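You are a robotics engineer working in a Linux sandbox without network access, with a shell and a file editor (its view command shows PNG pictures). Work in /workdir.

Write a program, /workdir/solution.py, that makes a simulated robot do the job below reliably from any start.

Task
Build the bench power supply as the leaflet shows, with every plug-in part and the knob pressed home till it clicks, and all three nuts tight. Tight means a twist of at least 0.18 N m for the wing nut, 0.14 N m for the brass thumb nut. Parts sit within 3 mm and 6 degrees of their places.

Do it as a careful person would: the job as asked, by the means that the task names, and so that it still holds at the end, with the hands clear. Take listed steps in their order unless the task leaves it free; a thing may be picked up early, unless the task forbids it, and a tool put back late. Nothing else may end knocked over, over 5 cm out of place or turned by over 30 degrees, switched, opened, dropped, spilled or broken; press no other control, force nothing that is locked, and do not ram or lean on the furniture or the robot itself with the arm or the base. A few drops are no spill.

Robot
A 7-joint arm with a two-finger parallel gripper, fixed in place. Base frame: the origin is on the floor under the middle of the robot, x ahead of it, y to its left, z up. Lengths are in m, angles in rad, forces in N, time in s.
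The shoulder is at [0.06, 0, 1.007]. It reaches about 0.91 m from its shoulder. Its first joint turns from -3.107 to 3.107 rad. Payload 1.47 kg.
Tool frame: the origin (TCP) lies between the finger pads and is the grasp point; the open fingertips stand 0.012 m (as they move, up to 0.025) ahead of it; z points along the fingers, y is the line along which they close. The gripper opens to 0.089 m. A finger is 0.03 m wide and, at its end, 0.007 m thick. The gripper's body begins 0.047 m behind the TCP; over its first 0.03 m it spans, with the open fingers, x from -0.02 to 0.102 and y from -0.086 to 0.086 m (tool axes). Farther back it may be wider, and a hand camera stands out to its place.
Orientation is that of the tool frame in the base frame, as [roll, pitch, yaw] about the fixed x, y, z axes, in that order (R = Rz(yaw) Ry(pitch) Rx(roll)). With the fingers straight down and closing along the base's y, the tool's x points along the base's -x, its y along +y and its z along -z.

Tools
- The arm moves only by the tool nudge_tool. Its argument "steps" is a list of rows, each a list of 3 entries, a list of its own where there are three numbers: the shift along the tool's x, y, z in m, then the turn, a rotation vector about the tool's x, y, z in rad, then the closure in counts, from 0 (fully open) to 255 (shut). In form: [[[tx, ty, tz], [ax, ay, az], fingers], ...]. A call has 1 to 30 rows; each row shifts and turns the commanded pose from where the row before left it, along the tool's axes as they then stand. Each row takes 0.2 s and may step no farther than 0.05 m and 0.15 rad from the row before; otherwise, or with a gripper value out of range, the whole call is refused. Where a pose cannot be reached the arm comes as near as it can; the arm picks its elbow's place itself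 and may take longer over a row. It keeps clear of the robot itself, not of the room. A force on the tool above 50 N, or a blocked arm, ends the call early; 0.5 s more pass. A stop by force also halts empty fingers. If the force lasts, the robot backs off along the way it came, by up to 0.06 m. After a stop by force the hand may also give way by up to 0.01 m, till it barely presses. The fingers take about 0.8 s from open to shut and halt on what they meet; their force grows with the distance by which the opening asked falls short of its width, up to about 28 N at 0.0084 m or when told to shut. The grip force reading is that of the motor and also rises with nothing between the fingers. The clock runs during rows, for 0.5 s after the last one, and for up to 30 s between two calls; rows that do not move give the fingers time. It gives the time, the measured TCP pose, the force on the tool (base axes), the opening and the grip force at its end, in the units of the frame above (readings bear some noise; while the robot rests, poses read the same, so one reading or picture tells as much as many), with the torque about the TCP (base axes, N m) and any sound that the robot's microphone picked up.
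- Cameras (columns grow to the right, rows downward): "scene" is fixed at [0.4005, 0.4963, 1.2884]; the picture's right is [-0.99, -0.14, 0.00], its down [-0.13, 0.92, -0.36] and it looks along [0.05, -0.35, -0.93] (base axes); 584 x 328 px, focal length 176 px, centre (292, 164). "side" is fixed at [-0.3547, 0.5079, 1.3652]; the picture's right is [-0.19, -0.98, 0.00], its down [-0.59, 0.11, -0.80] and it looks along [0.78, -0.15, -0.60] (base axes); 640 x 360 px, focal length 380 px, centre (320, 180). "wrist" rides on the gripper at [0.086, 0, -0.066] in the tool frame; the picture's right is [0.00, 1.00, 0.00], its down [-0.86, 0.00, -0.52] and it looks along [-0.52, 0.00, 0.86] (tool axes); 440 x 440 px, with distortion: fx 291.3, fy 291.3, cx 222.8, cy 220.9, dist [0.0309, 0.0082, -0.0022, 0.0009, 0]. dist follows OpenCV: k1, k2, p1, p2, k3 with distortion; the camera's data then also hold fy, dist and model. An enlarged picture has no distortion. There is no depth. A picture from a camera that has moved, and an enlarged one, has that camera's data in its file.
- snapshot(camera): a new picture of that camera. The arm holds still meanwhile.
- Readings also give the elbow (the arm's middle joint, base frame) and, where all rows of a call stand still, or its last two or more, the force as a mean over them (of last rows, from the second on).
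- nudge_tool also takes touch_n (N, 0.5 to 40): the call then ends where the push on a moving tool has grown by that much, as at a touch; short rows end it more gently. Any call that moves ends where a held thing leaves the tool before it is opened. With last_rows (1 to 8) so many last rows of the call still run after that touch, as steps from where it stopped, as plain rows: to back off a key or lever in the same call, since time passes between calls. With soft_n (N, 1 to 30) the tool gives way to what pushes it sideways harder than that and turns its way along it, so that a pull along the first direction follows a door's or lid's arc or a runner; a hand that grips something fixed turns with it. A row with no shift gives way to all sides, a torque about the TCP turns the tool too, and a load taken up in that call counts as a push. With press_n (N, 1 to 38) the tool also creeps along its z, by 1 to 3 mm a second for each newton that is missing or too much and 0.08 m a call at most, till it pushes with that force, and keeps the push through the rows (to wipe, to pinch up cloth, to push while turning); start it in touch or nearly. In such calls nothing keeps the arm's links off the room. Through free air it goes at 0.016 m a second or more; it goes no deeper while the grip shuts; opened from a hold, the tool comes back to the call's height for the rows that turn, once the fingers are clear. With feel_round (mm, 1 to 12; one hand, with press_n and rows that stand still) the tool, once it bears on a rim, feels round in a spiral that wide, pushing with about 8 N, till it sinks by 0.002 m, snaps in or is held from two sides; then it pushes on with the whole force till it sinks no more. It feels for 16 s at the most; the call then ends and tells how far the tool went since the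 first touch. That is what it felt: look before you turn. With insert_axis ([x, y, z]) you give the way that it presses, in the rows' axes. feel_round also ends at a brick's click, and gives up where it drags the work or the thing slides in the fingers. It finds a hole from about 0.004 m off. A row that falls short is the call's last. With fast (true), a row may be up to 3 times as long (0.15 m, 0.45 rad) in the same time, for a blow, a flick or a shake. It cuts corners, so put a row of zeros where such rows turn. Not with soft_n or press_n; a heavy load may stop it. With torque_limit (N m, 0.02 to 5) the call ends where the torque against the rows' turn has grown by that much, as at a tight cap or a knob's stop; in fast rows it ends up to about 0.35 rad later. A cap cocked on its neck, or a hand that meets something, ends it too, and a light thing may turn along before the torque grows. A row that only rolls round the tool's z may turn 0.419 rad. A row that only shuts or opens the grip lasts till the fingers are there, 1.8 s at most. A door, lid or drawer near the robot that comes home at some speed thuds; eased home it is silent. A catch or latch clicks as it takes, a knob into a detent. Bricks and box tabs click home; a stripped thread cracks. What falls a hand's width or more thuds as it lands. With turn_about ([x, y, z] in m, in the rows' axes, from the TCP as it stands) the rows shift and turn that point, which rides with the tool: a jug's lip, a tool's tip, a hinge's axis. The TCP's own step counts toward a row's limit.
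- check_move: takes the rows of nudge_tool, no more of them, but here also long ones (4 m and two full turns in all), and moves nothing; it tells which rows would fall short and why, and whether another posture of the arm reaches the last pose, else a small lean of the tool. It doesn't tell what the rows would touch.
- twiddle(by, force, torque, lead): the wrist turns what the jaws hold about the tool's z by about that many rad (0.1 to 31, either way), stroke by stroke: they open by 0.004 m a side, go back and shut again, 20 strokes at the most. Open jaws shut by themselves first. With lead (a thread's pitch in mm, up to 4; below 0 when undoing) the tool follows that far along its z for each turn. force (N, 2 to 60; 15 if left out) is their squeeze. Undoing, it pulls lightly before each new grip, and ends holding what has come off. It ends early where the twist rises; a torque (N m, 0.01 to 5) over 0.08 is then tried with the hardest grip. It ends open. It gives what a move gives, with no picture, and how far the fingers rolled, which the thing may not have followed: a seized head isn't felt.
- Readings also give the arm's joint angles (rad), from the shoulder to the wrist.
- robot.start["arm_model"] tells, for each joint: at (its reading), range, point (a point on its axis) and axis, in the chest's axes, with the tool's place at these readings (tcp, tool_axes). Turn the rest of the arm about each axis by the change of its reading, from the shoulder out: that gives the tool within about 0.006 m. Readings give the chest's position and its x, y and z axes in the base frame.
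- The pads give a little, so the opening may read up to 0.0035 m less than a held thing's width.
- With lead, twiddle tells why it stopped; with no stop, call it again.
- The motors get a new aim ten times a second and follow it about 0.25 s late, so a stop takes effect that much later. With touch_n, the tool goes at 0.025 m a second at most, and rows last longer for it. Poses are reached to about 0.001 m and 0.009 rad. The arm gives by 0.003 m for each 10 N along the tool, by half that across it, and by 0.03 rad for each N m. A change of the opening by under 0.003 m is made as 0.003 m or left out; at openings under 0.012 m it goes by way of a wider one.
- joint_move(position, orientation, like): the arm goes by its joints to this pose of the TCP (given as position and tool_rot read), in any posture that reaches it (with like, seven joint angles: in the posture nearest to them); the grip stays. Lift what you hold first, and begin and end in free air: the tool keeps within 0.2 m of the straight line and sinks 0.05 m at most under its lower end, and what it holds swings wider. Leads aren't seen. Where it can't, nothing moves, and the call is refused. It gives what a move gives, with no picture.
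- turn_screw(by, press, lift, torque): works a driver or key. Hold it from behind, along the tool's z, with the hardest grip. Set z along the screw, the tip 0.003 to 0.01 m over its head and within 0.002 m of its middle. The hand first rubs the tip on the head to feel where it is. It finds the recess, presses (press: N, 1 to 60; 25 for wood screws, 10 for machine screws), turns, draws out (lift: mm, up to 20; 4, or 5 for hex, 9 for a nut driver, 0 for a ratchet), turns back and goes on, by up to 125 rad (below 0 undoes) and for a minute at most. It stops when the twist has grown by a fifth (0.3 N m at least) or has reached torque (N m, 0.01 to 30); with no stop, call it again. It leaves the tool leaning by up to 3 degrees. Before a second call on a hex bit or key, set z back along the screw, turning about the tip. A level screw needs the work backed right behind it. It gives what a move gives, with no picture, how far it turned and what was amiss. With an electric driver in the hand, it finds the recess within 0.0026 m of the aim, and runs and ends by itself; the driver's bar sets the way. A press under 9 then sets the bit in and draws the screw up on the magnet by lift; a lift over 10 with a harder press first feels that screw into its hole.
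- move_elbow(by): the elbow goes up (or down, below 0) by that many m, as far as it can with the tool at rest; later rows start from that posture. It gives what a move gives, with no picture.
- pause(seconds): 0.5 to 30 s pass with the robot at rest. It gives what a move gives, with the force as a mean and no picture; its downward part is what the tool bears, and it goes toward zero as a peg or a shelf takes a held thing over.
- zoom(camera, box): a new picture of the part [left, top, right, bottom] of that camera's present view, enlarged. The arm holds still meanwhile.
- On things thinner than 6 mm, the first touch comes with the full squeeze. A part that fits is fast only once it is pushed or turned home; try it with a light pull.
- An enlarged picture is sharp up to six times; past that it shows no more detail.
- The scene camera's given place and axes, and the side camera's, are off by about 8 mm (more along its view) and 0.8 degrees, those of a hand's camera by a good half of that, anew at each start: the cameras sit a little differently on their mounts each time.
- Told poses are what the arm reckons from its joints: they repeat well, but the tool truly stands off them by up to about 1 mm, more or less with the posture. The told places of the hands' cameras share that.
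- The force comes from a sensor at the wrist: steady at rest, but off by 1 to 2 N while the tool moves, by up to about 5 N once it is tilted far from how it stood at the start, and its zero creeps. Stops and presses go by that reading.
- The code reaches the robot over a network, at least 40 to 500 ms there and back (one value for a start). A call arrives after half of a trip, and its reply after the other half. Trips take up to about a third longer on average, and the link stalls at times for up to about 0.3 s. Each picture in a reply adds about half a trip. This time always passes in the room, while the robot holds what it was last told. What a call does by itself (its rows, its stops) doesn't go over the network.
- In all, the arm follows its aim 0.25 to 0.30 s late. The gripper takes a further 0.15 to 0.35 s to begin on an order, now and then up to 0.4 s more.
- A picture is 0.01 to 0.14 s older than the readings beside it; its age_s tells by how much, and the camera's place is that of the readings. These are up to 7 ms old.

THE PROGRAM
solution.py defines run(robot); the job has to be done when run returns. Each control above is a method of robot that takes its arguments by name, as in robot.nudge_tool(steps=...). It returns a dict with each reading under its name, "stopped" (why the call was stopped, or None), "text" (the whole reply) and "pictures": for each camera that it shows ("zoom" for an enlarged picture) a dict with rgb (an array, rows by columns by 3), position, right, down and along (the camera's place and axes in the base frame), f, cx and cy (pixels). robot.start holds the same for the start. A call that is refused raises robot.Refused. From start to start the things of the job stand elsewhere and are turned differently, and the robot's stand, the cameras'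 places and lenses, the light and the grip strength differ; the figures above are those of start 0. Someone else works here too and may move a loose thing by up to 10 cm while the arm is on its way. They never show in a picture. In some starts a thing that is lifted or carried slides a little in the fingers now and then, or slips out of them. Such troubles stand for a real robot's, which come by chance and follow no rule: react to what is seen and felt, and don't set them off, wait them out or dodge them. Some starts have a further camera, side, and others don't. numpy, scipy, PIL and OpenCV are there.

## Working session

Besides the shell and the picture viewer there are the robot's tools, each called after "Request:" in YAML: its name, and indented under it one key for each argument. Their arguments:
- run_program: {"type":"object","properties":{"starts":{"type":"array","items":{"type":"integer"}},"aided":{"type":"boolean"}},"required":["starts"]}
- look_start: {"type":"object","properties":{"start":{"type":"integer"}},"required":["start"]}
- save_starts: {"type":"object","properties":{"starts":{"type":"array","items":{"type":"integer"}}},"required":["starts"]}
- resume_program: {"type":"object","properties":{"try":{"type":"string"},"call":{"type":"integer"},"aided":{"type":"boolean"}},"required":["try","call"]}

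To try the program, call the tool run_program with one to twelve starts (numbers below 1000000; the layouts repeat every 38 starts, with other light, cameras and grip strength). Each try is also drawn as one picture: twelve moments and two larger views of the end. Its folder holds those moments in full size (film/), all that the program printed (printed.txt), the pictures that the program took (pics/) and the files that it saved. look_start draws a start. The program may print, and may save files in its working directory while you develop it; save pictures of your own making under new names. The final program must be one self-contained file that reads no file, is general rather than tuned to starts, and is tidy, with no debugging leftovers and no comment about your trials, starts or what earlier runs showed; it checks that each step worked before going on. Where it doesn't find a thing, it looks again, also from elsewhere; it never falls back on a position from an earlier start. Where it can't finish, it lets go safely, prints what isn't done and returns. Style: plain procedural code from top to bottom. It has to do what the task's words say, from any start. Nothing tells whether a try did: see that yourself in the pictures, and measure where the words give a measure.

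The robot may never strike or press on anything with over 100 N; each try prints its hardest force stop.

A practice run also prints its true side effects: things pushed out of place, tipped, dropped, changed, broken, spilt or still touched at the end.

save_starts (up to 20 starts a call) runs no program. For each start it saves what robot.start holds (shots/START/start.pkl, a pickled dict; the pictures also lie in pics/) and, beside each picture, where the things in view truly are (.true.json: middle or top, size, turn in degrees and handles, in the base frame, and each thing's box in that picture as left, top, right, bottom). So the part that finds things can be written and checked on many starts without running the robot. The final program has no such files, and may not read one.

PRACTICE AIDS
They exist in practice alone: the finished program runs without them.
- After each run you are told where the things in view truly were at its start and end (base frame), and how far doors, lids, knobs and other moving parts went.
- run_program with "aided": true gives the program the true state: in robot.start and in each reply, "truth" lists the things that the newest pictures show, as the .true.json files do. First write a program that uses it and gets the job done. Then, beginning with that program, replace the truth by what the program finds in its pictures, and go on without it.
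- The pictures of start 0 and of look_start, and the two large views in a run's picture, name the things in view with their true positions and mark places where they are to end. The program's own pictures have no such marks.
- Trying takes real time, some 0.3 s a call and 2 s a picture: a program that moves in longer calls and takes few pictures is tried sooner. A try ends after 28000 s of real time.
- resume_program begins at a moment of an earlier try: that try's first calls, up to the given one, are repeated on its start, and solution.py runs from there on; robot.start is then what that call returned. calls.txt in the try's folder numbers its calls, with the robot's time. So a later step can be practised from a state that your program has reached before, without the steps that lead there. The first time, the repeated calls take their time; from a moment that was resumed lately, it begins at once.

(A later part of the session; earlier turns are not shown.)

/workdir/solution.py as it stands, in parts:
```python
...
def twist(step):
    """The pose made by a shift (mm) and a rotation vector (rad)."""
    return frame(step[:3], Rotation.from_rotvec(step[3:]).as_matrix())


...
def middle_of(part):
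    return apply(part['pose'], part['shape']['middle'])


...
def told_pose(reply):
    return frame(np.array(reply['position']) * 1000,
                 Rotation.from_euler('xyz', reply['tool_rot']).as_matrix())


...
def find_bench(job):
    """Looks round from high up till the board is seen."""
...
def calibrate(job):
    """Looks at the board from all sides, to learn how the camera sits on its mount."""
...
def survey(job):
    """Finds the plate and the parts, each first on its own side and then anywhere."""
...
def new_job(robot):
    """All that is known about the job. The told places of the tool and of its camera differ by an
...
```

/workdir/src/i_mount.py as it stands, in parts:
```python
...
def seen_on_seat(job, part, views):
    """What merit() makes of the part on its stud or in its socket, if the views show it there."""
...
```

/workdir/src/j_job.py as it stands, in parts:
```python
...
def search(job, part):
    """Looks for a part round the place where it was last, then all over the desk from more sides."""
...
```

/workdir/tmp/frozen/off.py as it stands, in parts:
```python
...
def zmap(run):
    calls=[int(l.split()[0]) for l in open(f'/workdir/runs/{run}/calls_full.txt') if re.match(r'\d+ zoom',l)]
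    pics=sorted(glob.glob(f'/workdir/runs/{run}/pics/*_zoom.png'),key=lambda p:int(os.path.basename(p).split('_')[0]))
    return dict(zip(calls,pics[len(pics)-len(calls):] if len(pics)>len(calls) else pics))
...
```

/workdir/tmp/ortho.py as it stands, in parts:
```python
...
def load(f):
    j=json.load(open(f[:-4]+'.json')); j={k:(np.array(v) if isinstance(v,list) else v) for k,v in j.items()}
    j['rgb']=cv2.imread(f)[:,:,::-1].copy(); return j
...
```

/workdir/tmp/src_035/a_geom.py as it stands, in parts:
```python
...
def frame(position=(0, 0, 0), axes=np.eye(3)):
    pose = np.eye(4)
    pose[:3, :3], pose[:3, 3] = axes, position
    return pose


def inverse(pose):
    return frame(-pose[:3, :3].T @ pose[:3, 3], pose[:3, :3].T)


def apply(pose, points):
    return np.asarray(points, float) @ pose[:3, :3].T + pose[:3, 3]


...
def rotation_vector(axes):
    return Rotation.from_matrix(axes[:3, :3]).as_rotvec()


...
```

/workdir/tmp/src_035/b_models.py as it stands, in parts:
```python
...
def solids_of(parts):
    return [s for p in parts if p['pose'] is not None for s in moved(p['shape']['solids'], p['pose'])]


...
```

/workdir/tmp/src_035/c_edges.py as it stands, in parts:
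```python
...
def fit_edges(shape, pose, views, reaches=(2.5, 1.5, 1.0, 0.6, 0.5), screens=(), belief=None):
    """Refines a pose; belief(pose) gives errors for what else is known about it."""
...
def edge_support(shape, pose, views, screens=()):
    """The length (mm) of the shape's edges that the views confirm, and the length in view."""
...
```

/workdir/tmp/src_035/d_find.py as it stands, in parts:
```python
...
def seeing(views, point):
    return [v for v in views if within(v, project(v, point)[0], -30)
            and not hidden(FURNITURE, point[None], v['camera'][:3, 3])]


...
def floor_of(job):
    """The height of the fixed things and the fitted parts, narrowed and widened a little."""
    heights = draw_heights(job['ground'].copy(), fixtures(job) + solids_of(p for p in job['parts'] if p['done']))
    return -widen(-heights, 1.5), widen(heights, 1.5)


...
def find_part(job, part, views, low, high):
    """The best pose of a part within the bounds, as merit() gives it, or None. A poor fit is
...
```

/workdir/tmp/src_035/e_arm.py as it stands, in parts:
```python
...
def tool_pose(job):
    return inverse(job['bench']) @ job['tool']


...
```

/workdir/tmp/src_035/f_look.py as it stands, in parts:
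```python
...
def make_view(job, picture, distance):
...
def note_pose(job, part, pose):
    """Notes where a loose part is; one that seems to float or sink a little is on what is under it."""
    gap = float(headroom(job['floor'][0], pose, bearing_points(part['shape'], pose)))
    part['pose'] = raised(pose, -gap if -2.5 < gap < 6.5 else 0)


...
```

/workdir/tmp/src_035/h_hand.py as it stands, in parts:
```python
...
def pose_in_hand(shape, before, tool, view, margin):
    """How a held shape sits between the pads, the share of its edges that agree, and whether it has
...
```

```bash
cd /workdir && cat > tmp/zs.py <<'E'
import sys,glob,os,cv2,numpy as np,json
run,a,b=sys.argv[1],int(sys.argv[2]),int(sys.argv[3]); S=int(sys.argv[4]) if len(sys.argv)>4 else 240
fs=sorted((int(os.path.basename(f).split('_')[0]),f) for f in glob.glob(f'/workdir/runs/{run}/pics/*_zoom.png'))
ims=[]
for n,f in fs:
    if a<=n<=b:
        im=cv2.resize(cv2.imread(f),(S,S),interpolation=cv2.INTER_AREA); cv2.putText(im,str(n),(2,14),0,0.5,(0,0,0),3); cv2.putText(im,str(n),(2,14),0,0.5,(0,255,255),1); ims.append(im)
        print(n,json.load(open(f[:-3]+'json'))['position'],end='; ')
C=max(1,1440//S)
while len(ims)%C: ims.append(np.zeros((S,S,3),'u1'))
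cv2.imwrite('/workdir/tmp/t.png',np.vstack([np.hstack(ims[i:i+C]) for i in range(0,len(ims),C)]))
E
ls runs/035_start56/pics | grep png | sed 's/_zoom.png//' | sort -n | awk '$1>700 && $1<1100' | tr '\n' ' '; echo; ls runs/035_start56/pics | grep png | sed 's/_zoom.png//' | sort -n | tail -2
```

```text
701 707 715 717 723 729 730 746 748 754 760 769 771 777 783 784 800 802 808 813 822 824 830 836 845 847 853 859 860 872 874 880 887 888 903 905 911 917 918 929 931 937 943 944 956 958 964 970 971 983 987 989 995 1001 1002 1012 1016 1018 1024 1030 1031 1042 1046 1048 1054 1060 1061 1074 1075 1087 1088 
1754
1761
```

```bash
cd /workdir && ls runs/035_start56/pics | grep zoom.png | sed 's/_zoom.png//' | sort -n | awk 'NR>=176 && NR<=216 {printf "%d:%d ", NR,$1}'; echo; python tmp/zs.py 035_start56 870 1035 240
```

```text
176:887 177:888 178:903 179:905 180:911 181:917 182:918 183:929 184:931 185:937 186:943 187:944 188:956 189:958 190:964 191:970 192:971 193:983 194:987 195:989 196:995 197:1001 198:1002 199:1012 200:1016 201:1018 202:1024 203:1030 204:1031 205:1042 206:1046 207:1048 208:1054 209:1060 210:1061 211:1074 212:1075 213:1087 214:1088 215:1110 216:1112 
872 [0.4334, 0.3668, 0.9564]; 874 [0.4327, 0.3666, 0.9078]; 880 [0.4316, 0.3667, 0.8617]; 887 [0.4872, 0.2295, 0.8998]; 888 [0.4872, 0.2295, 0.8999]; 903 [0.5042, 0.3368, 0.9842]; 905 [0.5044, 0.3366, 0.9362]; 911 [0.5035, 0.3466, 0.8903]; 917 [0.5647, 0.2808, 0.8006]; 918 [0.5647, 0.2808, 0.8006]; 929 [0.4315, 0.3676, 0.9558]; 931 [0.4324, 0.3677, 0.9082]; 937 [0.4301, 0.3676, 0.8621]; 943 [0.4866, 0.2758, 0.8999]; 944 [0.4866, 0.2759, 0.9]; 956 [0.5198, -0.0781, 0.9481]; 958 [0.5201, -0.0779, 0.9002]; 964 [0.5266, -0.078, 0.853]; 970 [0.4426, 0.2482, 0.922]; 971 [0.4427, 0.2482, 0.9221]; 983 [0.4406, 0.2468,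 0.9186]; 987 [0.4572, 0.0112, 0.9462]; 989 [0.4576, 0.0117, 0.8982]; 995 [0.4478, 0.0113, 0.8514]; 1001 [0.4187, 0.0915, 0.922]; 1002 [0.4188, 0.0915, 0.9221]; 1012 [0.4182, 0.0907, 0.9242]; 1016 [0.3411, 0.1685, 0.9455]; 1018 [0.3415, 0.1685, 0.8976]; 1024 [0.3421, 0.1677, 0.8506]; 1030 [0.4423, 0.1688, 0.9106]; 1031 [0.4423, 0.1688, 0.9107]; 
```

View /workdir/tmp/t.png

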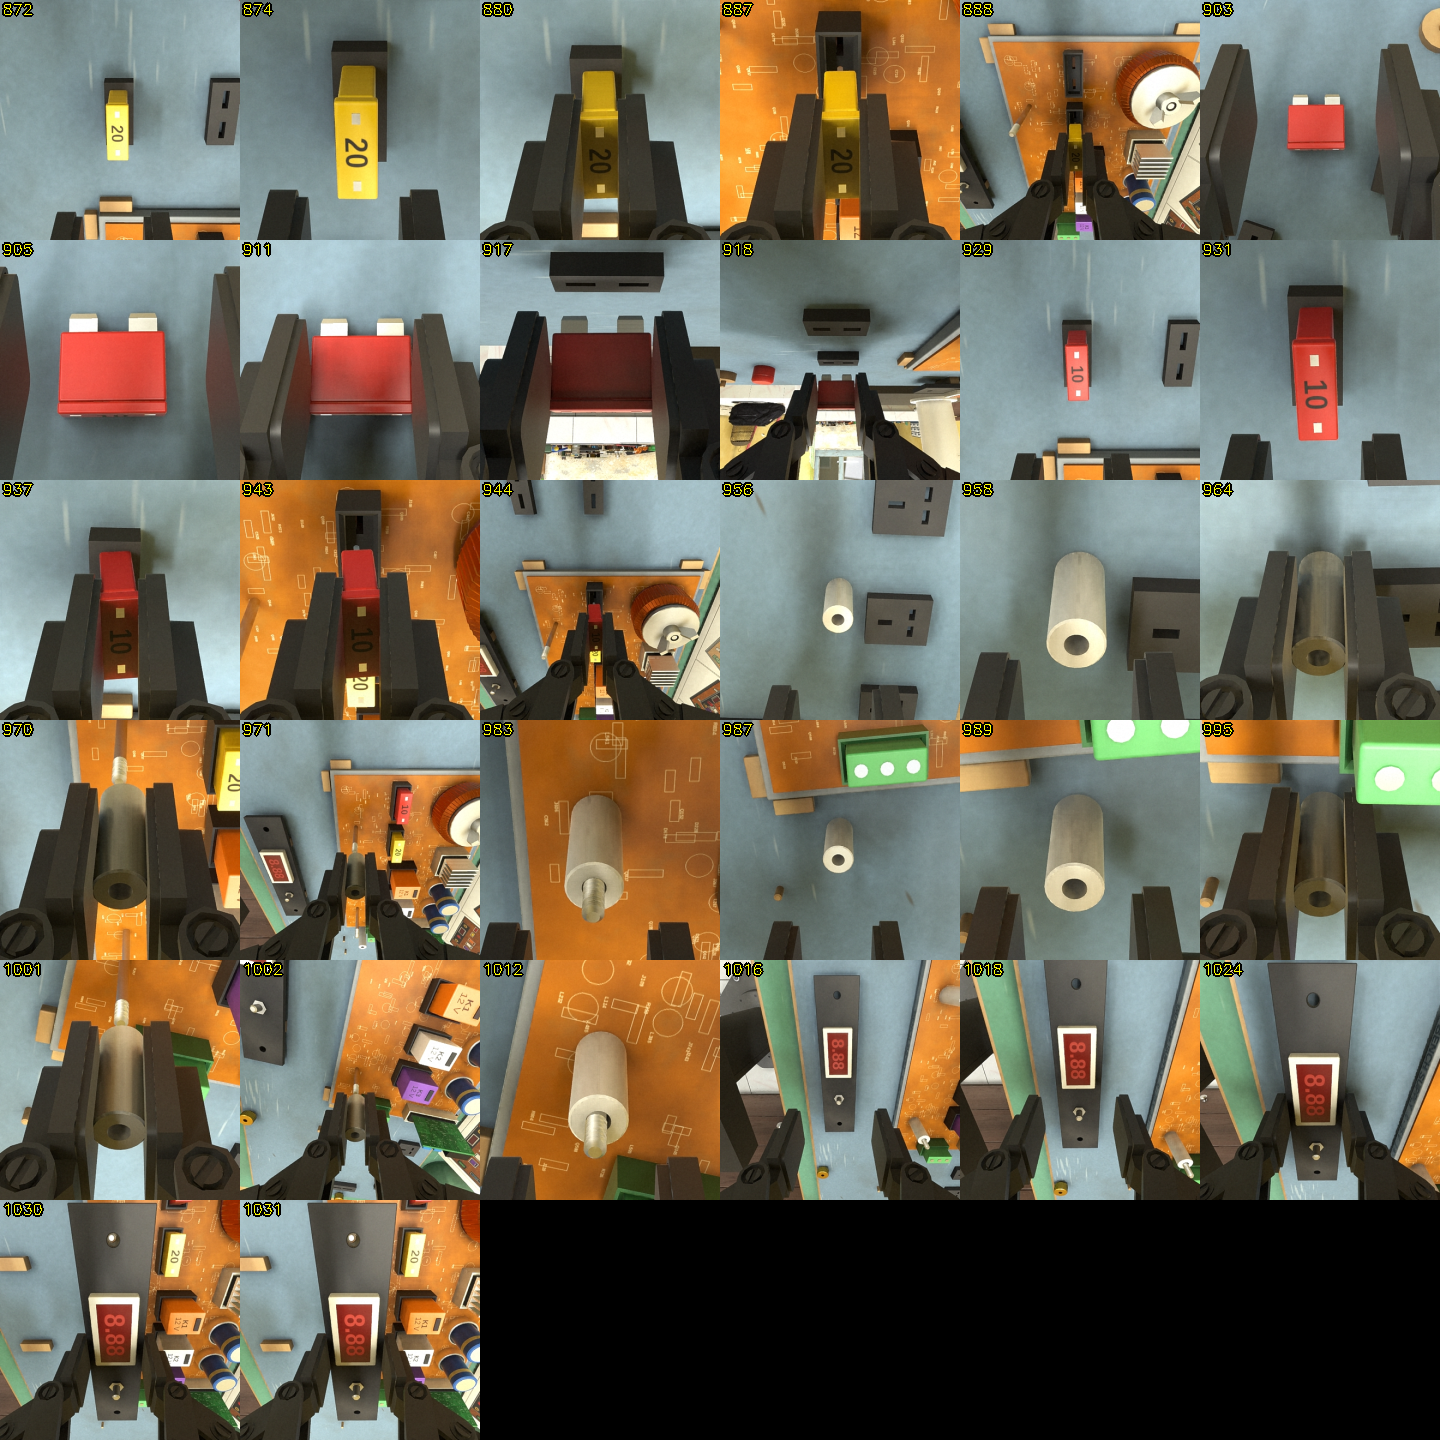

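```bash
cd /workdir && python tmp/zs.py 035_start56 1036 1262 205; echo; awk '$2>1765 && $2<2200' runs/035_start56/calls.txt | grep -v zoom | awk '{printf "%s:%s:%s ", $1,int($2),substr($4,1,1)}' | fold -w 200
```

```text
1042 [0.441, 0.1682, 0.9383]; 1046 [0.477, -0.2156, 0.9394]; 1048 [0.4767, -0.2164, 0.8917]; 1054 [0.4775, -0.2174, 0.8438]; 1060 [0.4424, 0.2438, 0.9134]; 1061 [0.4424, 0.2438, 0.9135]; 1074 [0.4424, 0.2442, 0.9135]; 1075 [0.4423, 0.2442, 0.9135]; 1087 [0.442, 0.2441, 0.9127]; 1088 [0.4421, 0.2441, 0.9128]; 1110 [0.4094, 0.2954, 0.9396]; 1112 [0.409, 0.2955, 0.8918]; 1118 [0.4097, 0.2969, 0.8444]; 1124 [0.4875, 0.2331, 0.9125]; 1125 [0.4876, 0.2332, 0.9125]; 1138 [0.4858, 0.2312, 0.9116]; 1139 [0.4858, 0.2313, 0.9117]; 1151 [0.4874, 0.0386, 1.1531]; 1152 [0.4874, 0.0386, 1.1533]; 1153 [0.4874, 0.0386, 1.1532]; 1154 [0.4875, 0.0386, 1.1532]; 1156 [0.3954, 0.2667, 1.1541]; 1157 [0.3955, 0.2664, 1.154]; 1158 [0.3955, 0.2664, 1.154]; 1159 [0.3955, 0.2664, 1.154]; 1161 [0.5332, 0.4509, 1.1529]; 1162 [0.5331, 0.4509, 1.153]; 1163 [0.5331, 0.4509, 1.1531]; 1164 [0.5331, 0.4509, 1.1531]; 1166 [0.3553, 0.2801, 1.1539]; 1167 [0.3554, 0.2802, 1.154]; 1168 [0.3554, 0.2803, 1.154]; 1169 [0.3554, 0.2803, 1.154]; 1171 [0.5649, 0.0935, 1.1527]; 1172 [0.5649, 0.0936, 1.1529]; 1173 [0.5649, 0.0936, 1.1529]; 1174 [0.5649, 0.0936, 1.1529]; 1176 [0.3831, 0.0584, 1.168]; 1177 [0.3832, 0.0584, 1.1681]; 1178 [0.3832, 0.0585, 1.1681]; 1179 [0.3832, 0.0584, 1.168]; 1181 [0.5461, -0.3108, 1.1527]; 1182 [0.5461, -0.3106, 1.1527]; 1183 [0.5461, -0.3106, 1.1528]; 1184 [0.5461, -0.3106, 1.1528]; 1186 [0.3386, -0.1802, 1.1537]; 1187 [0.3387, -0.1802, 1.1538]; 1188 [0.3387, -0.1802, 1.1537]; 1189 [0.3387, -0.1802, 1.1537]; 1192 [0.4402, 0.0798, 1.0051]; 1194 [0.4406, 0.0805, 0.9571];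 1198 [0.5245, 0.1625, 0.9945]; 1200 [0.5244, 0.1622, 0.9464]; 1206 [0.5325, 0.1579, 0.8888]; 1213 [0.5373, 0.1569, 0.9029]; 1214 [0.5373, 0.1568, 0.9027]; 1222 [0.5262, 0.1536, 0.9141]; 1223 [0.5263, 0.1538, 0.9141]; 1242 [0.4573, 0.3442, 0.9277]; 1244 [0.4566, 0.3446, 0.8794]; 1250 [0.4428, 0.3435, 0.8443]; 1256 [0.3966, 0.2345, 0.9119]; 1257 [0.3966, 0.2345, 0.912]; 
997:1765:n 1000:1767:n 1001:1769:n 1002:1771:n 1003:1772:n 1004:1774:n 1005:1791:n 1006:1793:n 1007:1795:n 1008:1795:c 1009:1796:n 1010:1798:n 1011:1799:n 1014:1802:n 1015:1804:n 1016:1805:n 1017:1807
:n 1018:1812:n 1019:1814:n 1020:1816:n 1021:1816:c 1022:1818:n 1023:1819:n 1024:1821:n 1027:1823:n 1028:1825:n 1029:1827:n 1030:1828:n 1031:1836:n 1032:1837:n 1033:1839:n 1034:1841:n 1035:1842:c 1036:
1843:n 1037:1845:n 1038:1847:n 1039:1849:n 1040:1851:n 1041:1853:n 1042:1855:n 1043:1857:n 1044:1858:n 1045:1860:j 1046:1861:n 1048:1863:n 1050:1866:n 1051:1868:n 1052:1870:n 1053:1871:n 1054:1873:n 1
056:1877:n 1057:1877:c 1058:1879:n 1059:1881:n 1060:1882:n 1063:1885:n 1064:1886:n 1065:1888:n 1066:1889:n 1067:1891:n 1068:1909:n 1069:1910:n 1070:1912:n 1071:1913:c 1072:1914:n 1073:1915:n 1074:1916
:n 1077:1920:n 1078:1921:n 1079:1923:n 1080:1924:n 1081:1927:n 1082:1929:n 1083:1931:n 1084:1932:n 1085:1934:j 1086:1935:n 1091:1939:j 1096:1973:j 1101:1978:j 1106:1982:j 1111:1987:j 1116:1992:j 1121:
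1998:j 1126:2032:j 1128:2035:n 1130:2039:n 1131:2042:j 1132:2044:n 1134:2045:n 1136:2051:n 1137:2053:n 1138:2054:n 1139:2056:n 1140:2058:n 1142:2061:n 1143:2063:n 1144:2064:c 1145:2065:n 1146:2066:n 1
147:2067:n 1150:2071:n 1151:2073:n 1152:2075:n 1153:2077:n 1154:2077:c 1155:2078:n 1156:2079:n 1159:2083:n 1160:2085:n 1161:2087:n 1162:2088:n 1163:2090:n 1164:2092:n 1165:2093:c 1166:2094:n 1167:2096
:n 1168:2097:n 1169:2100:n 1170:2102:n 1171:2103:n 1172:2105:n 1173:2107:n 1174:2109:n 1175:2111:j 1176:2112:n 1178:2114:n 1180:2116:n 1181:2118:n 1182:2120:n 1183:2122:n 1184:2123:n 1186:2127:n 1187:
2127:c 1188:2128:n 1189:2133:n 1190:2134:n 1193:2136:n 1194:2138:n 1195:2139:n 1196:2141:n 1197:2158:n 1198:2160:n 1199:2162:n 1200:2162:c 1201:2163:n 1202:2165:n 1205:2167:n 1206:2169:n 1207:2170:n 1
208:2172:n 1209:2189:n 1210:2191:n 1211:2193:n 1212:2195:n 1213:2195:c 1214:2198:n 
```

View /workdir/tmp/t.png

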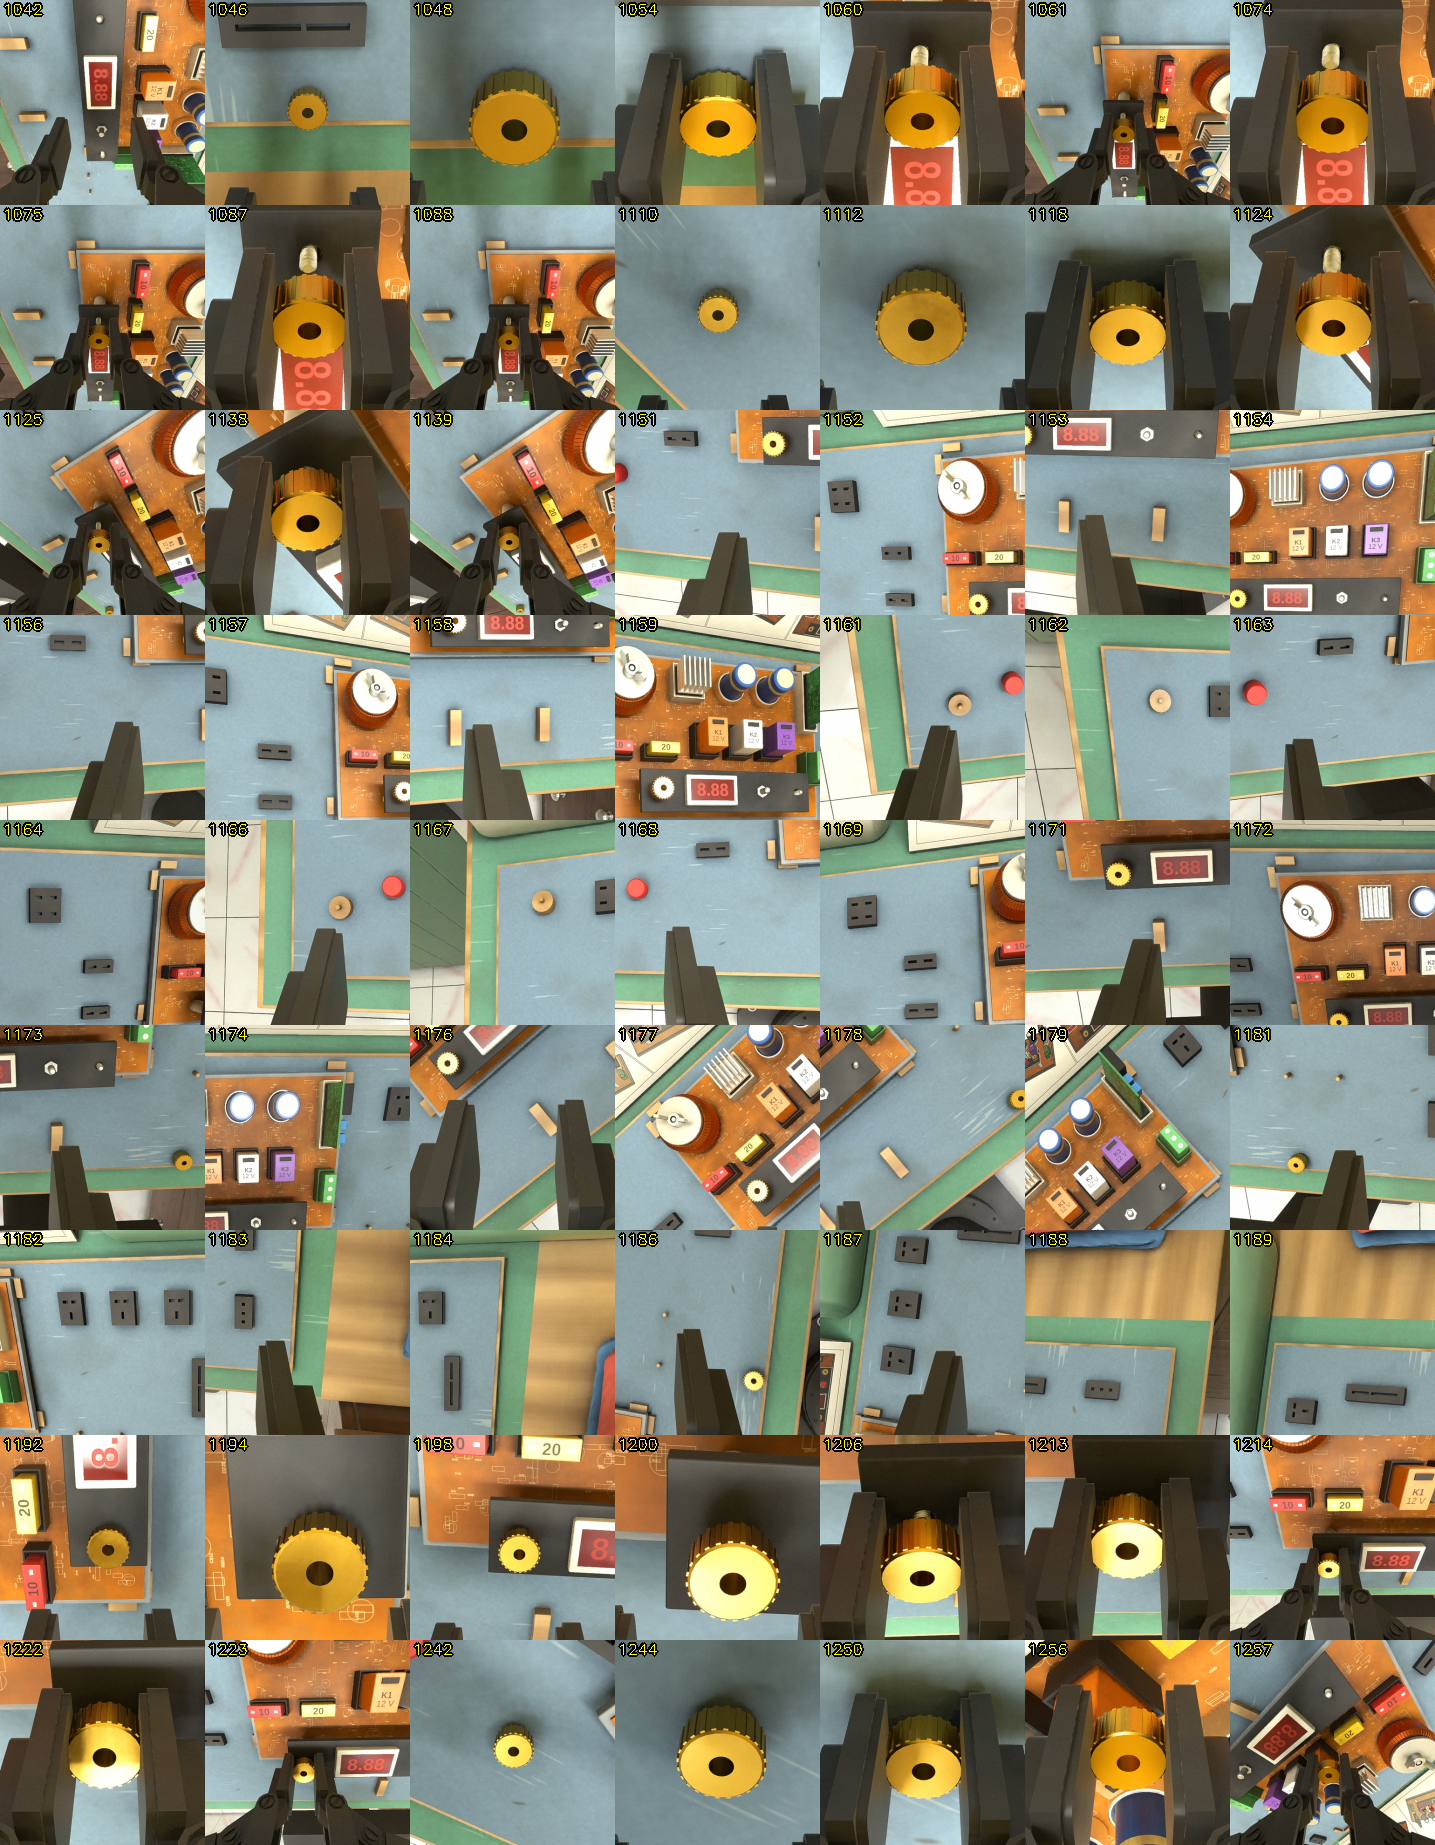

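```bash
cd /workdir && python - <<'E'
import cv2,numpy as np
ims=[cv2.imread(f'runs/035_start56/pics/{n}_zoom.png') for n in (1054,1060,1074,1087,1118,1124,1138,1042)]
ims=[cv2.resize(i,(400,400)) for i in ims]
cv2.imwrite('tmp/t.png',np.vstack([np.hstack(ims[:4]),np.hstack(ims[4:])]))
E
grep -h -B12 -A3 " in 0" runs/034_start38/log.txt | grep -A15 "held thumb nut" | head -40 | cut -c1-190
```

```text
1027   held thumb nut c0.00 e0.95  [-74.23 100.53  78.34] up [0. 0. 1.] [ 0.02 -0.17  0.02] [ 0. -0. -0.] 
1028   local [ 0.2   0.55 -0.3 ] [-0.   -0.    0.02] 220 273
1030   creep 6.55 [0.71 0.13 0.95] [ 0.06 -0.22  0.1 ] [-0.3, -0.6, 0.1] None
1031   creep 4.5 [ 1.13  0.41 -0.1 ] [ 0.06 -0.22  0.1 ] [-0.1, -0.1, 0.4] None
1032   creep -2.5 [0.42 0.27 4.3 ] [ 0.06 -0.22  0.1 ] [0.2, -0.5, 0.9] stopped in row 4: the for
1033   creep -2.5 [0.42 0.27 4.3 ] [ 0.17 -0.25  0.1 ] [0.1, -0.5, 1.2] stopped in row 4: the for
1034    press 9 {'feel_round': 2.0} [-73.81 100.2   56.57] aim [ 0.22 -0.05  0.  ] [-1.6, -4.7, 9.6] [-0.03, -0.05, -0.03] 0.0175 ['the tool went since the first touch: [-0.0002, 0.0002, -0.
1035    ease [-73.71 100.24  56.58] aim [ 0.08 -0.05  0.  ] [1.6, -2.3, 1.2] [0.08, -0.05, -0.02] 0.0175 []
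1035   in 0 0.3 drop 0.0 [0.28 0.41]
1041   local [ 0.7  -0.37 -0.01] [-0.   -0.    0.24] 618 794
1042   creep 4 [-0.2   0.12  0.17] [-0.09 -0.02 -0.32] [-0.2, -0.5, 0.4] None
1043   creep 0 [-0.63 -0.02  0.77] [-0.09 -0.02 -0.32] [-0.1, 0.0, 0.4] None
--
1094  move thumb nut mount 0.03 0 0 w 19.8 drop 0.0 [26.8 26.8] tcp in part [ 0.   0.  27.2] to [ 75.59 100.17  58.99]
1096   creep 14.850000000000001 [0.11 0.06 0.23] [-0.24 -0.06 -0.07] [0.0, -0.3, 0.6] None
1097   creep 3 [0.03 0.13 0.08] [-0.24 -0.06 -0.07] [0.0, -0.2, 0.6] None
--
1106   held thumb nut c0.00 e0.97  [ 75.23 100.44  77.15] up [-0.01  0.    1.  ] [-0.1   0.16 -0.1 ] [ 0.  0. -0.] 
1107   local [-0.   -0.76  0.07] [-0.    0.    0.01] 543 677
1109   creep 6.55 [-0.06  0.15 -0.06] [ 0.23  0.28 -0.17] [0.1, 0.0, 0.1] None
1110   creep 4.5 [-0.13  0.08 -0.41] [ 0.23  0.29 -0.06] [0.0, -0.3, 0.2] None
1111   creep -2.5 [0.22 0.15 3.99] [ 0.12  0.28 -0.23] [0.1, -0.6, 0.5] stopped in row 4: the for
1111   in 0 1.49 drop 0.0 [0.22 0.15]
1117   local [-0.06 -0.47  0.25] [-0.    0.    0.01] 517 618
1118   creep 4 [-0.16  0.12 -0.29] [-0.11 -0.02  0.11] [-0.1, -0.3, 0.6] None
1119   creep 0 [-0.09  0.19  0.01] [-0.11 -0.02  0.11] [0.2, -0.1, 0.2] None
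--
1169  move knob mount 0.06 1 0 w 22.1 drop 0.0 [29.1 29.1] tcp in part [-0.    0.   27.61] to [34.59 99.98 54.99]
1171   creep 18.374999999999993 [0.13 0.4  0.43] [-0.09  0.21 -0.23] [0.1, 0.0, 0.7] None
1172   creep 3 [ 0.11  0.2  -0.01] [-0.09  0.21 -0.23] [0.2, -0.3, 0.7] None
1173   creep 0 [ 0.05  0.19 -0.11] [-0.09  0.21 -0.23] [0.1, -0.5, 0.7] None
1174   grip 22.1 22.1 27.8 [0.1, -0.3, 0.5] short -0.11 False
1175   ref knob c0.00 e0.80  [-225.52   46.34    9.21] up [-0.03  0.    1.  ] [-0.21 -0.18 -0.21] [ 0. -0. -0.] 
```

View /workdir/tmp/t.png

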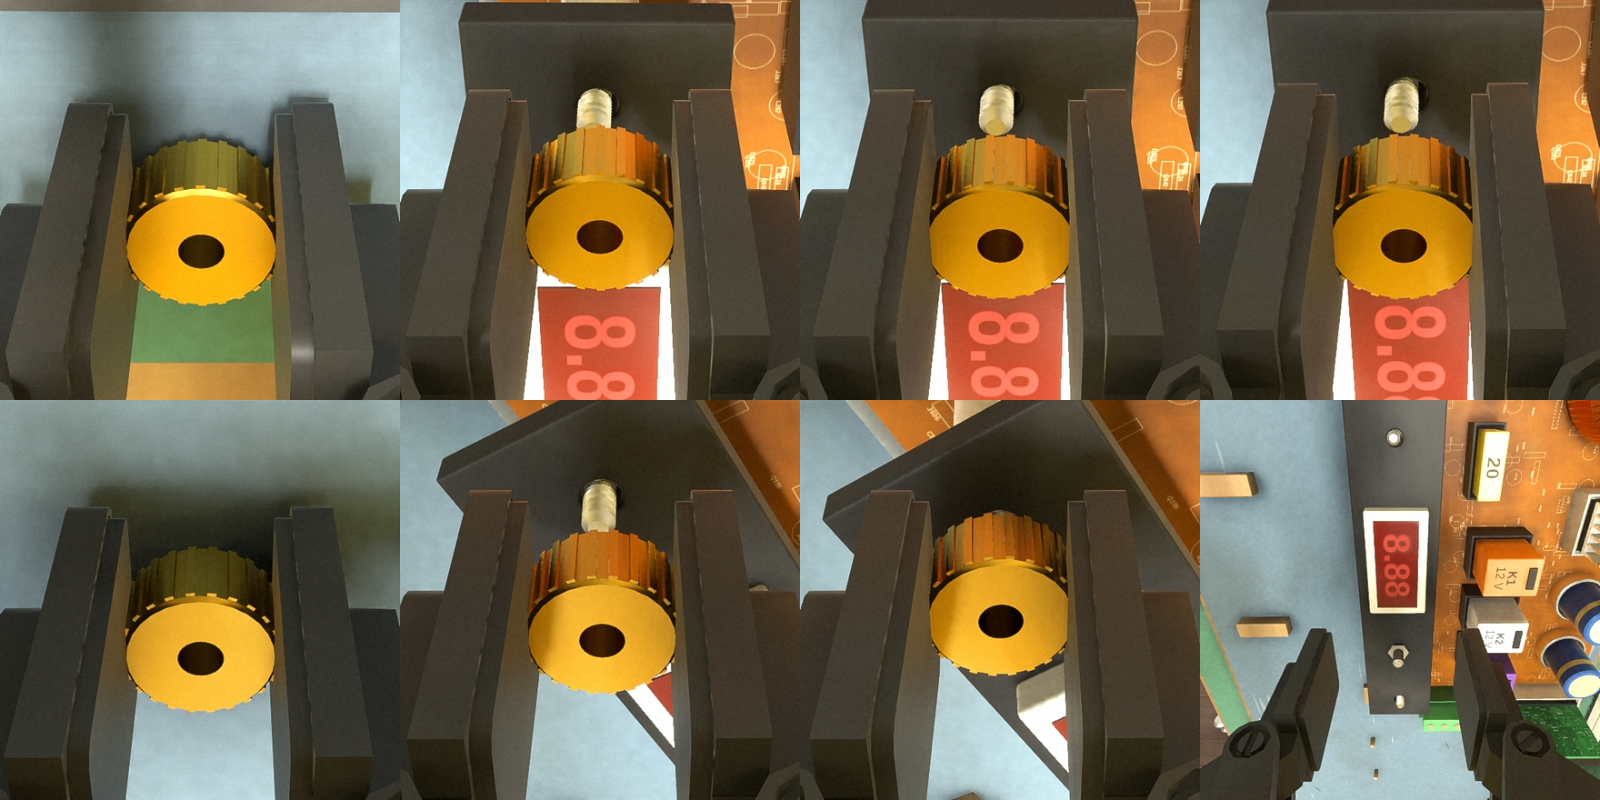

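```bash
cd /workdir; cat > tmp/nuts.py <<'E'
import glob,re,sys
import numpy as np
for name in ('thumb nut','wing nut'):
  rows=[]
  for f in sorted(glob.glob('/workdir/runs/0[23][0-9]_start*/log.txt')):
    if int(f.split('/')[-2][:3])<26: continue
    L=open(f).read().split('\n'); cur=None; seq=[]
    for l in L:
        m=re.search(r'(held|SLID|ref) ([a-z ]+?) c',l)
        if m: cur=m.group(2); seq=[]
        if cur!=name: continue
        m=re.search(r'creep -2.5 \[\s*(\S+)\s+(\S+)\s+(\S+?)\s*\].*\[(\S+), (\S+), (\S+)\] (\w+)',l)
        if m: seq.append('%.1f(%s%s)'%(float(m.group(3))-2.5,m.group(6),'' if m.group(7)!='None' else 'N'))
        if 'press 9' in l: seq.append('P')
        m=re.search(r' in (\d) (\S+) drop',l)
        if m: rows.append((f.split('/')[-2],l.split()[0],int(m.group(1)),float(m.group(2)),' '.join(seq))); seq=[]
  print(name,len(rows))
  direct=[r[3] for r in rows if 'P' not in r[4]]; felt=[r[3] for r in rows if 'P' in r[4]]
  print(' direct',len(direct),np.histogram(direct,np.arange(-3,4.1,0.5))[0]); print(' felt  ',len(felt),np.histogram(felt,np.arange(-3,4.1,0.5))[0], np.arange(-3,4.1,0.5))
  print(' first touch of felt',np.percentile([float(r[4].split('(')[0]) for r in rows if 'P' in r[4]] or [0],[0,10,50,90,100]))
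  for r in rows:
    if r[2]>0 or r[3]>1.7: print('  ',r)
E
python tmp/nuts.py
```

```text
thumb nut 163
 direct 148 [ 0  0  0  0  0  1  2 27 91 27  0  0  0  0]
 felt   15 [0 0 0 0 1 0 1 7 4 0 0 0 0 0] [-3.  -2.5 -2.  -1.5 -1.  -0.5  0.   0.5  1.   1.5  2.   2.5  3.   3.5
  4. ]
 first touch of felt [1.7  1.8  1.9  2.28 2.6 ]
wing nut 67
 direct 67 [ 0  0  0  0  0  2 26 30  9  0  0  0  0  0]
 felt   0 [0 0 0 0 0 0 0 0 0 0 0 0 0 0] [-3.  -2.5 -2.  -1.5 -1.  -0.5  0.   0.5  1.   1.5  2.   2.5  3.   3.5
  4. ]
 first touch of felt [0. 0. 0. 0. 0.]
```

Request:
save_starts:
  starts: [56]

```text
shots/56: start.pkl, pics/000_scene.true.json, pics/000_wrist.true.json, pics/000_side.true.json
```

```bash
cd /workdir && cp solution.py tmp/final_035.py && cat > tmp/replay.py <<'E'
import sys,glob,os,json,pickle,cv2,numpy as np
sys.path.insert(0,'/workdir/tmp')
import final_035 as S
from scipy.spatial.transform import Rotation
np.set_printoptions(suppress=True,precision=2,linewidth=200)
class Fake:
    class Refused(Exception): pass
    def __init__(s,run,start):
        s.start=pickle.load(open(f'/workdir/shots/{start}/start.pkl','rb')); s.r=dict(s.start,stopped=None,text='')
        s.fs=[f for n,f in sorted((int(os.path.basename(f).split('_')[0]),f) for f in glob.glob(f'/workdir/runs/{run}/pics/*_zoom.png'))]; s.i=0; s.job=None
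    def seek(s,n):
        s.i=[int(os.path.basename(f).split('_')[0]) for f in s.fs].index(n)
    def pic(s,i):
        f=s.fs[i]; return dict(json.load(open(f[:-3]+'json')),rgb=cv2.imread(f)[...,::-1].copy())
    def zoom(s,**k):
        s.i+=1; return dict(s.r,pictures=dict(zoom=s.pic(s.i-1)))
    def check_move(s,**k): return dict(text='')
    def joint_move(s,position,orientation,like):
        s.r=dict(s.r,position=position,tool_rot=orientation); s.r['joint angles']=like; return s.r
    def nudge_tool(s,steps,**k):
        p=S.told_pose(s.r)
        for a,b,c in steps: p=p@S.twist(np.r_[np.multiply(a,1000),b])
        s.r=dict(s.r,position=(p[:3,3]/1000).tolist(),tool_rot=Rotation.from_matrix(p[:3,:3]).as_euler('xyz').tolist()); return s.r
if __name__=='__main__':
    r=Fake('035_start56',56); job=S.new_job(r)
    S.find_bench(job); print(r.i); S.calibrate(job); print(r.i); S.survey(job); print(r.i, r.fs[r.i])
    print(job['bench'],job['board'],job['mount'],job['offset'])
    for p in job['parts']: print(p['name'],None if p['pose'] is None else S.middle_of(p))
    job['robot']=None; pickle.dump(job,open('/workdir/tmp/job56.pkl','wb'))
E
python tmp/replay.py
```

```text
2
8
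32 /workdir/runs/035_start56/pics/057_zoom.png
[[ -0.     1.    -0.   339.7 ]
 [ -1.    -0.    -0.    80.33]
 [ -0.     0.     1.   751.6 ]
 [  0.     0.     0.     1.  ]] [[ 1.    0.   -0.    0.44]
 [-0.    1.    0.   -0.19]
 [ 0.   -0.    1.    0.  ]
 [ 0.    0.    0.    1.  ]] [[ 1.   -0.    0.    3.74]
 [ 0.    1.    0.    7.31]
 [-0.   -0.    1.   -1.57]
 [ 0.    0.    0.    1.  ]] [-0.55 -0.28  0.45]
rubber pad [-338.91  210.22   11.35]
transformer [-339.    120.14   14.05]
clamp disc [-339.05   30.16   13.05]
wing nut [-195.5   213.86    6.88]
capacitor [387.47  30.31  12.44]
capacitor [318.31 -58.78   7.81]
rectifier [-259.4   101.49   14.  ]
terminal block [325.27  -2.86   6.5 ]
regulator card [345.07 130.1   31.1 ]
orange relay [262.84 124.14  10.5 ]
white relay [302.2   99.67  10.5 ]
purple relay [218.14 143.32  10.5 ]
yellow fuse [-93.43  45.66   5.1 ]
red fuse [-270.55  157.1     5.1 ]
spacer [246.05 183.1   17.55]
spacer [156.82 108.13  17.55]
meter panel [ 0.36 -0.12 18.66]
thumb nut [384.87 135.83   6.55]
thumb nut [189.53 -29.89   6.55]
knob [-282.11   50.06    8.53]
```

```bash
cd /workdir/tmp && cat > rp2.py <<'E'
from replay import *
job=pickle.load(open('job56.pkl','rb')); r=Fake('035_start56',56); job['robot']=r
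def view(n,gap):
    r.seek(n); p=r.pic(r.i)
    axes = Rotation.from_matrix(np.array([p['right'], p['down'], p['along']]).T).as_matrix()
    job['tool']=S.frame(np.array(p['position'])*1000,axes)@S.inverse(S.LENS); job['reply']=dict(job['reply'],finger_gap=gap/1000)
    return S.make_view(job,p,120.)
for p in job['parts'][:17]:
    p['pose']=job['board']@p['seat']; p['done']=True
job['floor']=S.floor_of(job); nut=job['parts'][17]
def plate(n,gap):
    v=view(n,gap); sc=S.solids_of(job['parts'][:17])
    for free in (0,):
        mid=S.tool_pose(job)[:3,3]
        bel=lambda o: np.r_[(S.apply(o@S.inverse(job['board']),mid)-mid)*0.5,S.rotation_vector(o@S.inverse(job['board']))*(1000,1000,100)]
        f=S.fit_edges(job['sockets'],job['board'],[v],(3,2,1.5,1,0.8,0.7),sc,bel); e=f@S.inverse(job['board'])
        print(n,'plate',S.apply(e,mid)-mid,np.degrees(S.rotation_vector(e)),S.edge_support(job['sockets'],f,[v],sc),'tool',mid)
for n in (971,1002,1031,1061,1075,1088,1125,1139,1214,1223): plate(n,18)
vs=[view(1046,26.8),view(1048,26.8)]
f=S.find_part(job,nut,vs,S.middle_of(nut)[:2]-35,S.middle_of(nut)[:2]+35); print('close',f['pose'][:3,3],f['pose'][2,:3],f['edges']); S.note_pose(job,nut,f['pose']); print(nut['pose'][:3,3])
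v=view(1054,18); ih=S.inverse(S.tool_pose(job))@nut['pose']; print('in hand',ih[:3,3],S.tool_pose(job)[:3,3])
for n in (1054,1060,1074,1087):
    v=view(n,18); a=S.pose_in_hand(nut['shape'],ih,S.tool_pose(job),v,0.08); 
    fr=S.fit_edges(nut['shape'],S.tool_pose(job)@ih,[v],(1.5,1,.6,.5,.4),belief=S.level)
    print(n,a[0][:3,3],a[1:],'nut at',(S.tool_pose(job)@a[0])[:3,3],'free',(S.inverse(S.tool_pose(job))@fr)[:3,3],fr[:3,3])
vs=[view(n,26.8) for n in (1192,1194,1198,1200)]
nut['pose']=None
f=S.seen_on_seat(job,nut,vs); print('on seat',f and (f['pose'][:3,3],f['edges'],f['colour']))
vs=[view(n,26.8) for n in (1151,1152,1153,1154,1156,1157,1158,1159)]
for v in vs: v['range']=420.
f=S.seen_on_seat(job,nut,S.seeing(vs,nut['seat'][:3,3])); print('on seat survey',f and (f['pose'][:3,3],f['edges'],f['colour'],f['total']))
f=S.find_part(job,nut,vs,(-125,50),(-25,150)); print('find',f and (f['pose'][:3,3],f['pose'][2,:3],f['edges'],f['colour'],f['total']))
pn=job['parts'][16]; v=view(1042,47); f=S.seen_on_seat(job,pn,[v]); print('panel',f['pose'][:3,3],f['pose'][2,:3],f['edges'])
E
python rp2.py
```

```text
971 plate [-0.34  0.71  0.03] [ 0.   -0.   -0.23] (np.float64(554.198670594167), np.float64(651.6884992415235)) tool [-79.61 102.55 106.71]
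1002 plate [-0.53  0.16  0.05] [ 0.    0.   -0.25] (np.float64(892.9342525792225), np.float64(1024.099350124966)) tool [ 72.3  100.28 103.86]
1031 plate [-0.63  0.66 -0.17] [-0.    0.   -0.22] (np.float64(788.4217698117029), np.float64(952.7522241923932)) tool [ -2.02 102.31  92.87]
1061 plate [-0.08  0.75 -0.02] [ 0.  -0.  -0.2] (np.float64(488.4534111246962), np.float64(559.3481504137832)) tool [-77.23 102.3   95.38]
1075 plate [-0.25  0.88  0.14] [-0.   -0.   -0.13] (np.float64(504.6642438889552), np.float64(578.7486895980645)) tool [-77.35 102.08  95.76]
1088 plate [-0.25  1.31 -0.17] [ 0.  -0.  -0.1] (np.float64(506.42316602634247), np.float64(574.8848160612536)) tool [-77.35 102.15  94.92]
1125 plate [-0.43  1.48  0.06] [ 0.   -0.   -0.12] (np.float64(485.95433560940467), np.float64(556.425914002167)) tool [-77.25 104.11  95.9 ]
1139 plate [-0.68 -0.78  1.57] [ 0.   -0.   -0.11] (np.float64(239.21154263475302), np.float64(569.4157852109092)) tool [-75.08 101.59  95.91]
1214 plate [-0.65  0.17  1.6 ] [ 0.   -0.   -0.18] (np.float64(293.3306117024541), np.float64(427.73006334039144)) tool [-77.16 106.09  92.02]
1223 plate [ 1.27 -0.47  1.1 ] [-0.   -0.   -0.08] (np.float64(224.63874155512374), np.float64(432.8076953942708)) tool [-74.3  101.54  94.46]
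close [385.39 136.08   0.06] [-0.  0.  1.] 0.8603921098455666
[385.39 136.08   0.05]
in hand [-1.1  -2.17 26.08] [384.24 138.26  26.13]
1054 [-1.4  -0.44 25.82] (np.float64(0.8385187133049284), False) nut at [385.68 137.81   0.31] free [-1.55 -0.06 26.01] [385.83 138.19   0.12]
1060 [-1.42 -0.64 25.81] (np.float64(0.7482511609735464), False) nut at [-75.89 101.64  69.48] free [-1.71 -0.05 26.1 ] [-75.59 102.23  69.18]
1074 [-1.18 -2.18 26.01] (np.float64(0.5544979489737716), False) nut at [-76.13  99.97  69.76] free [-1.43 -1.6  25.48] [-75.89 100.56  70.28]
1087 [-1.06 -2.07 26.13] (np.float64(0.47755079617586677), False) nut at [-76.29 100.09  68.69] free [-0.48 -2.14 24.42] [-76.87 100.02  70.4 ]
on seat None
on seat survey None
find (array([-71.57,  94.44,  62.02]), array([-0.  ,  0.19,  0.98]), np.float64(0.48182092364592954), np.float64(0.021631290062470273), np.float64(9.487960250937856))
panel [  0.57 100.4   46.94] [-0.  0.  1.] 0.9315580258944589
```

```bash
cd /workdir/tmp && python - <<'E'
from replay import *
for st in (0,1,2,3,4,5,56):
    s=pickle.load(open(f'/workdir/shots/{st}/start.pkl','rb')); p=s['pictures']['wrist']
    cam=S.frame(np.array(p['position'])*1000,np.array([p['right'], p['down'], p['along']]).T)
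    e=S.inverse(S.LENS)@S.inverse(S.told_pose(s))@cam
    print(st,e[:3,3],np.degrees(S.rotation_vector(e)),p['f'],p['cx'],p['cy'])
r=Fake('035_start56',56)
for n in (1046,1048,1054,1060,1061,1074,1087):
    r.seek(n); p=r.pic(r.i); print(n,{k:v for k,v in p.items() if k!='rgb'})
E
```

```text
0 [ 0.88  1.19 -0.51] [-0.01 -0.02  0.01] 291.3 222.8 220.9
1 [ 0.32  0.72 -0.32] [ 0.    0.15 -0.03] 291.3 222.8 220.9
2 [ 0.46  1.   -0.39] [-0.1   0.02 -0.03] 291.3 222.8 220.9
3 [-0.71  0.02 -0.83] [-0.   -0.05 -0.13] 291.3 222.8 220.9
4 [-0.66  0.48 -0.38] [-0.05 -0.    0.  ] 291.3 222.8 220.9
5 [ 0.92  0.65 -0.6 ] [-0.07 -0.    0.06] 291.3 222.8 220.9
56 [-0.28 -0.24 -0.67] [-0.02  0.03  0.05] 291.3 222.8 220.9
1046 {'position': [0.477, -0.2156, 0.9394], 'right': [0.9999, -0.0121, -0.0007], 'down': [-0.0101, -0.8559, 0.5171], 'along': [-0.0067, -0.517, -0.8559], 'f': 861.7, 'cx': 241.5, 'cy': 335.2, 'age_s': 0.051}
1048 {'position': [0.4767, -0.2164, 0.8917], 'right': [0.9999, -0.0121, -0.0007], 'down': [-0.01, -0.856, 0.5169], 'along': [-0.0069, -0.5169, -0.8561], 'f': 1526.1, 'cx': 265.9, 'cy': 250.7, 'age_s': 0.029}
1054 {'position': [0.4775, -0.2174, 0.8438], 'right': [1.0, 0.0054, -0.0005], 'down': [0.0048, -0.8557, 0.5175], 'along': [0.0023, -0.5175, -0.8557], 'f': 1027.1, 'cx': 259.8, 'cy': 35.0, 'age_s': 0.052}
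1060 {'position': [0.4424, 0.2438, 0.9134], 'right': [1.0, -0.0052, 0.0004], 'down': [-0.0046, -0.8577, 0.5141], 'along': [-0.0024, -0.5141, -0.8577], 'f': 1018.6, 'cx': 257.6, 'cy': 20.9, 'age_s': 0.051}
1061 {'position': [0.4424, 0.2438, 0.9135], 'right': [1.0, -0.0051, 0.0006], 'down': [-0.0047, -0.8577, 0.5141], 'along': [-0.0022, -0.5141, -0.8577], 'f': 296.9, 'cx': 223.0, 'cy': 219.7, 'age_s': 0.048}
1074 {'position': [0.4424, 0.2442, 0.9135], 'right': [1.0, -0.0055, -0.0007], 'down': [-0.0044, -0.8555, 0.5178], 'along': [-0.0035, -0.5178, -0.8555], 'f': 1018.6, 'cx': 257.6, 'cy': 20.9, 'age_s': 0.031}
1087 {'position': [0.442, 0.2441, 0.9127], 'right': [1.0, -0.0066, 0.0048], 'down': [-0.0081, -0.8563, 0.5166], 'along': [0.0006, -0.5166, -0.8563], 'f': 1018.6, 'cx': 261.2, 'cy': 13.8, 'age_s': 0.042}
```

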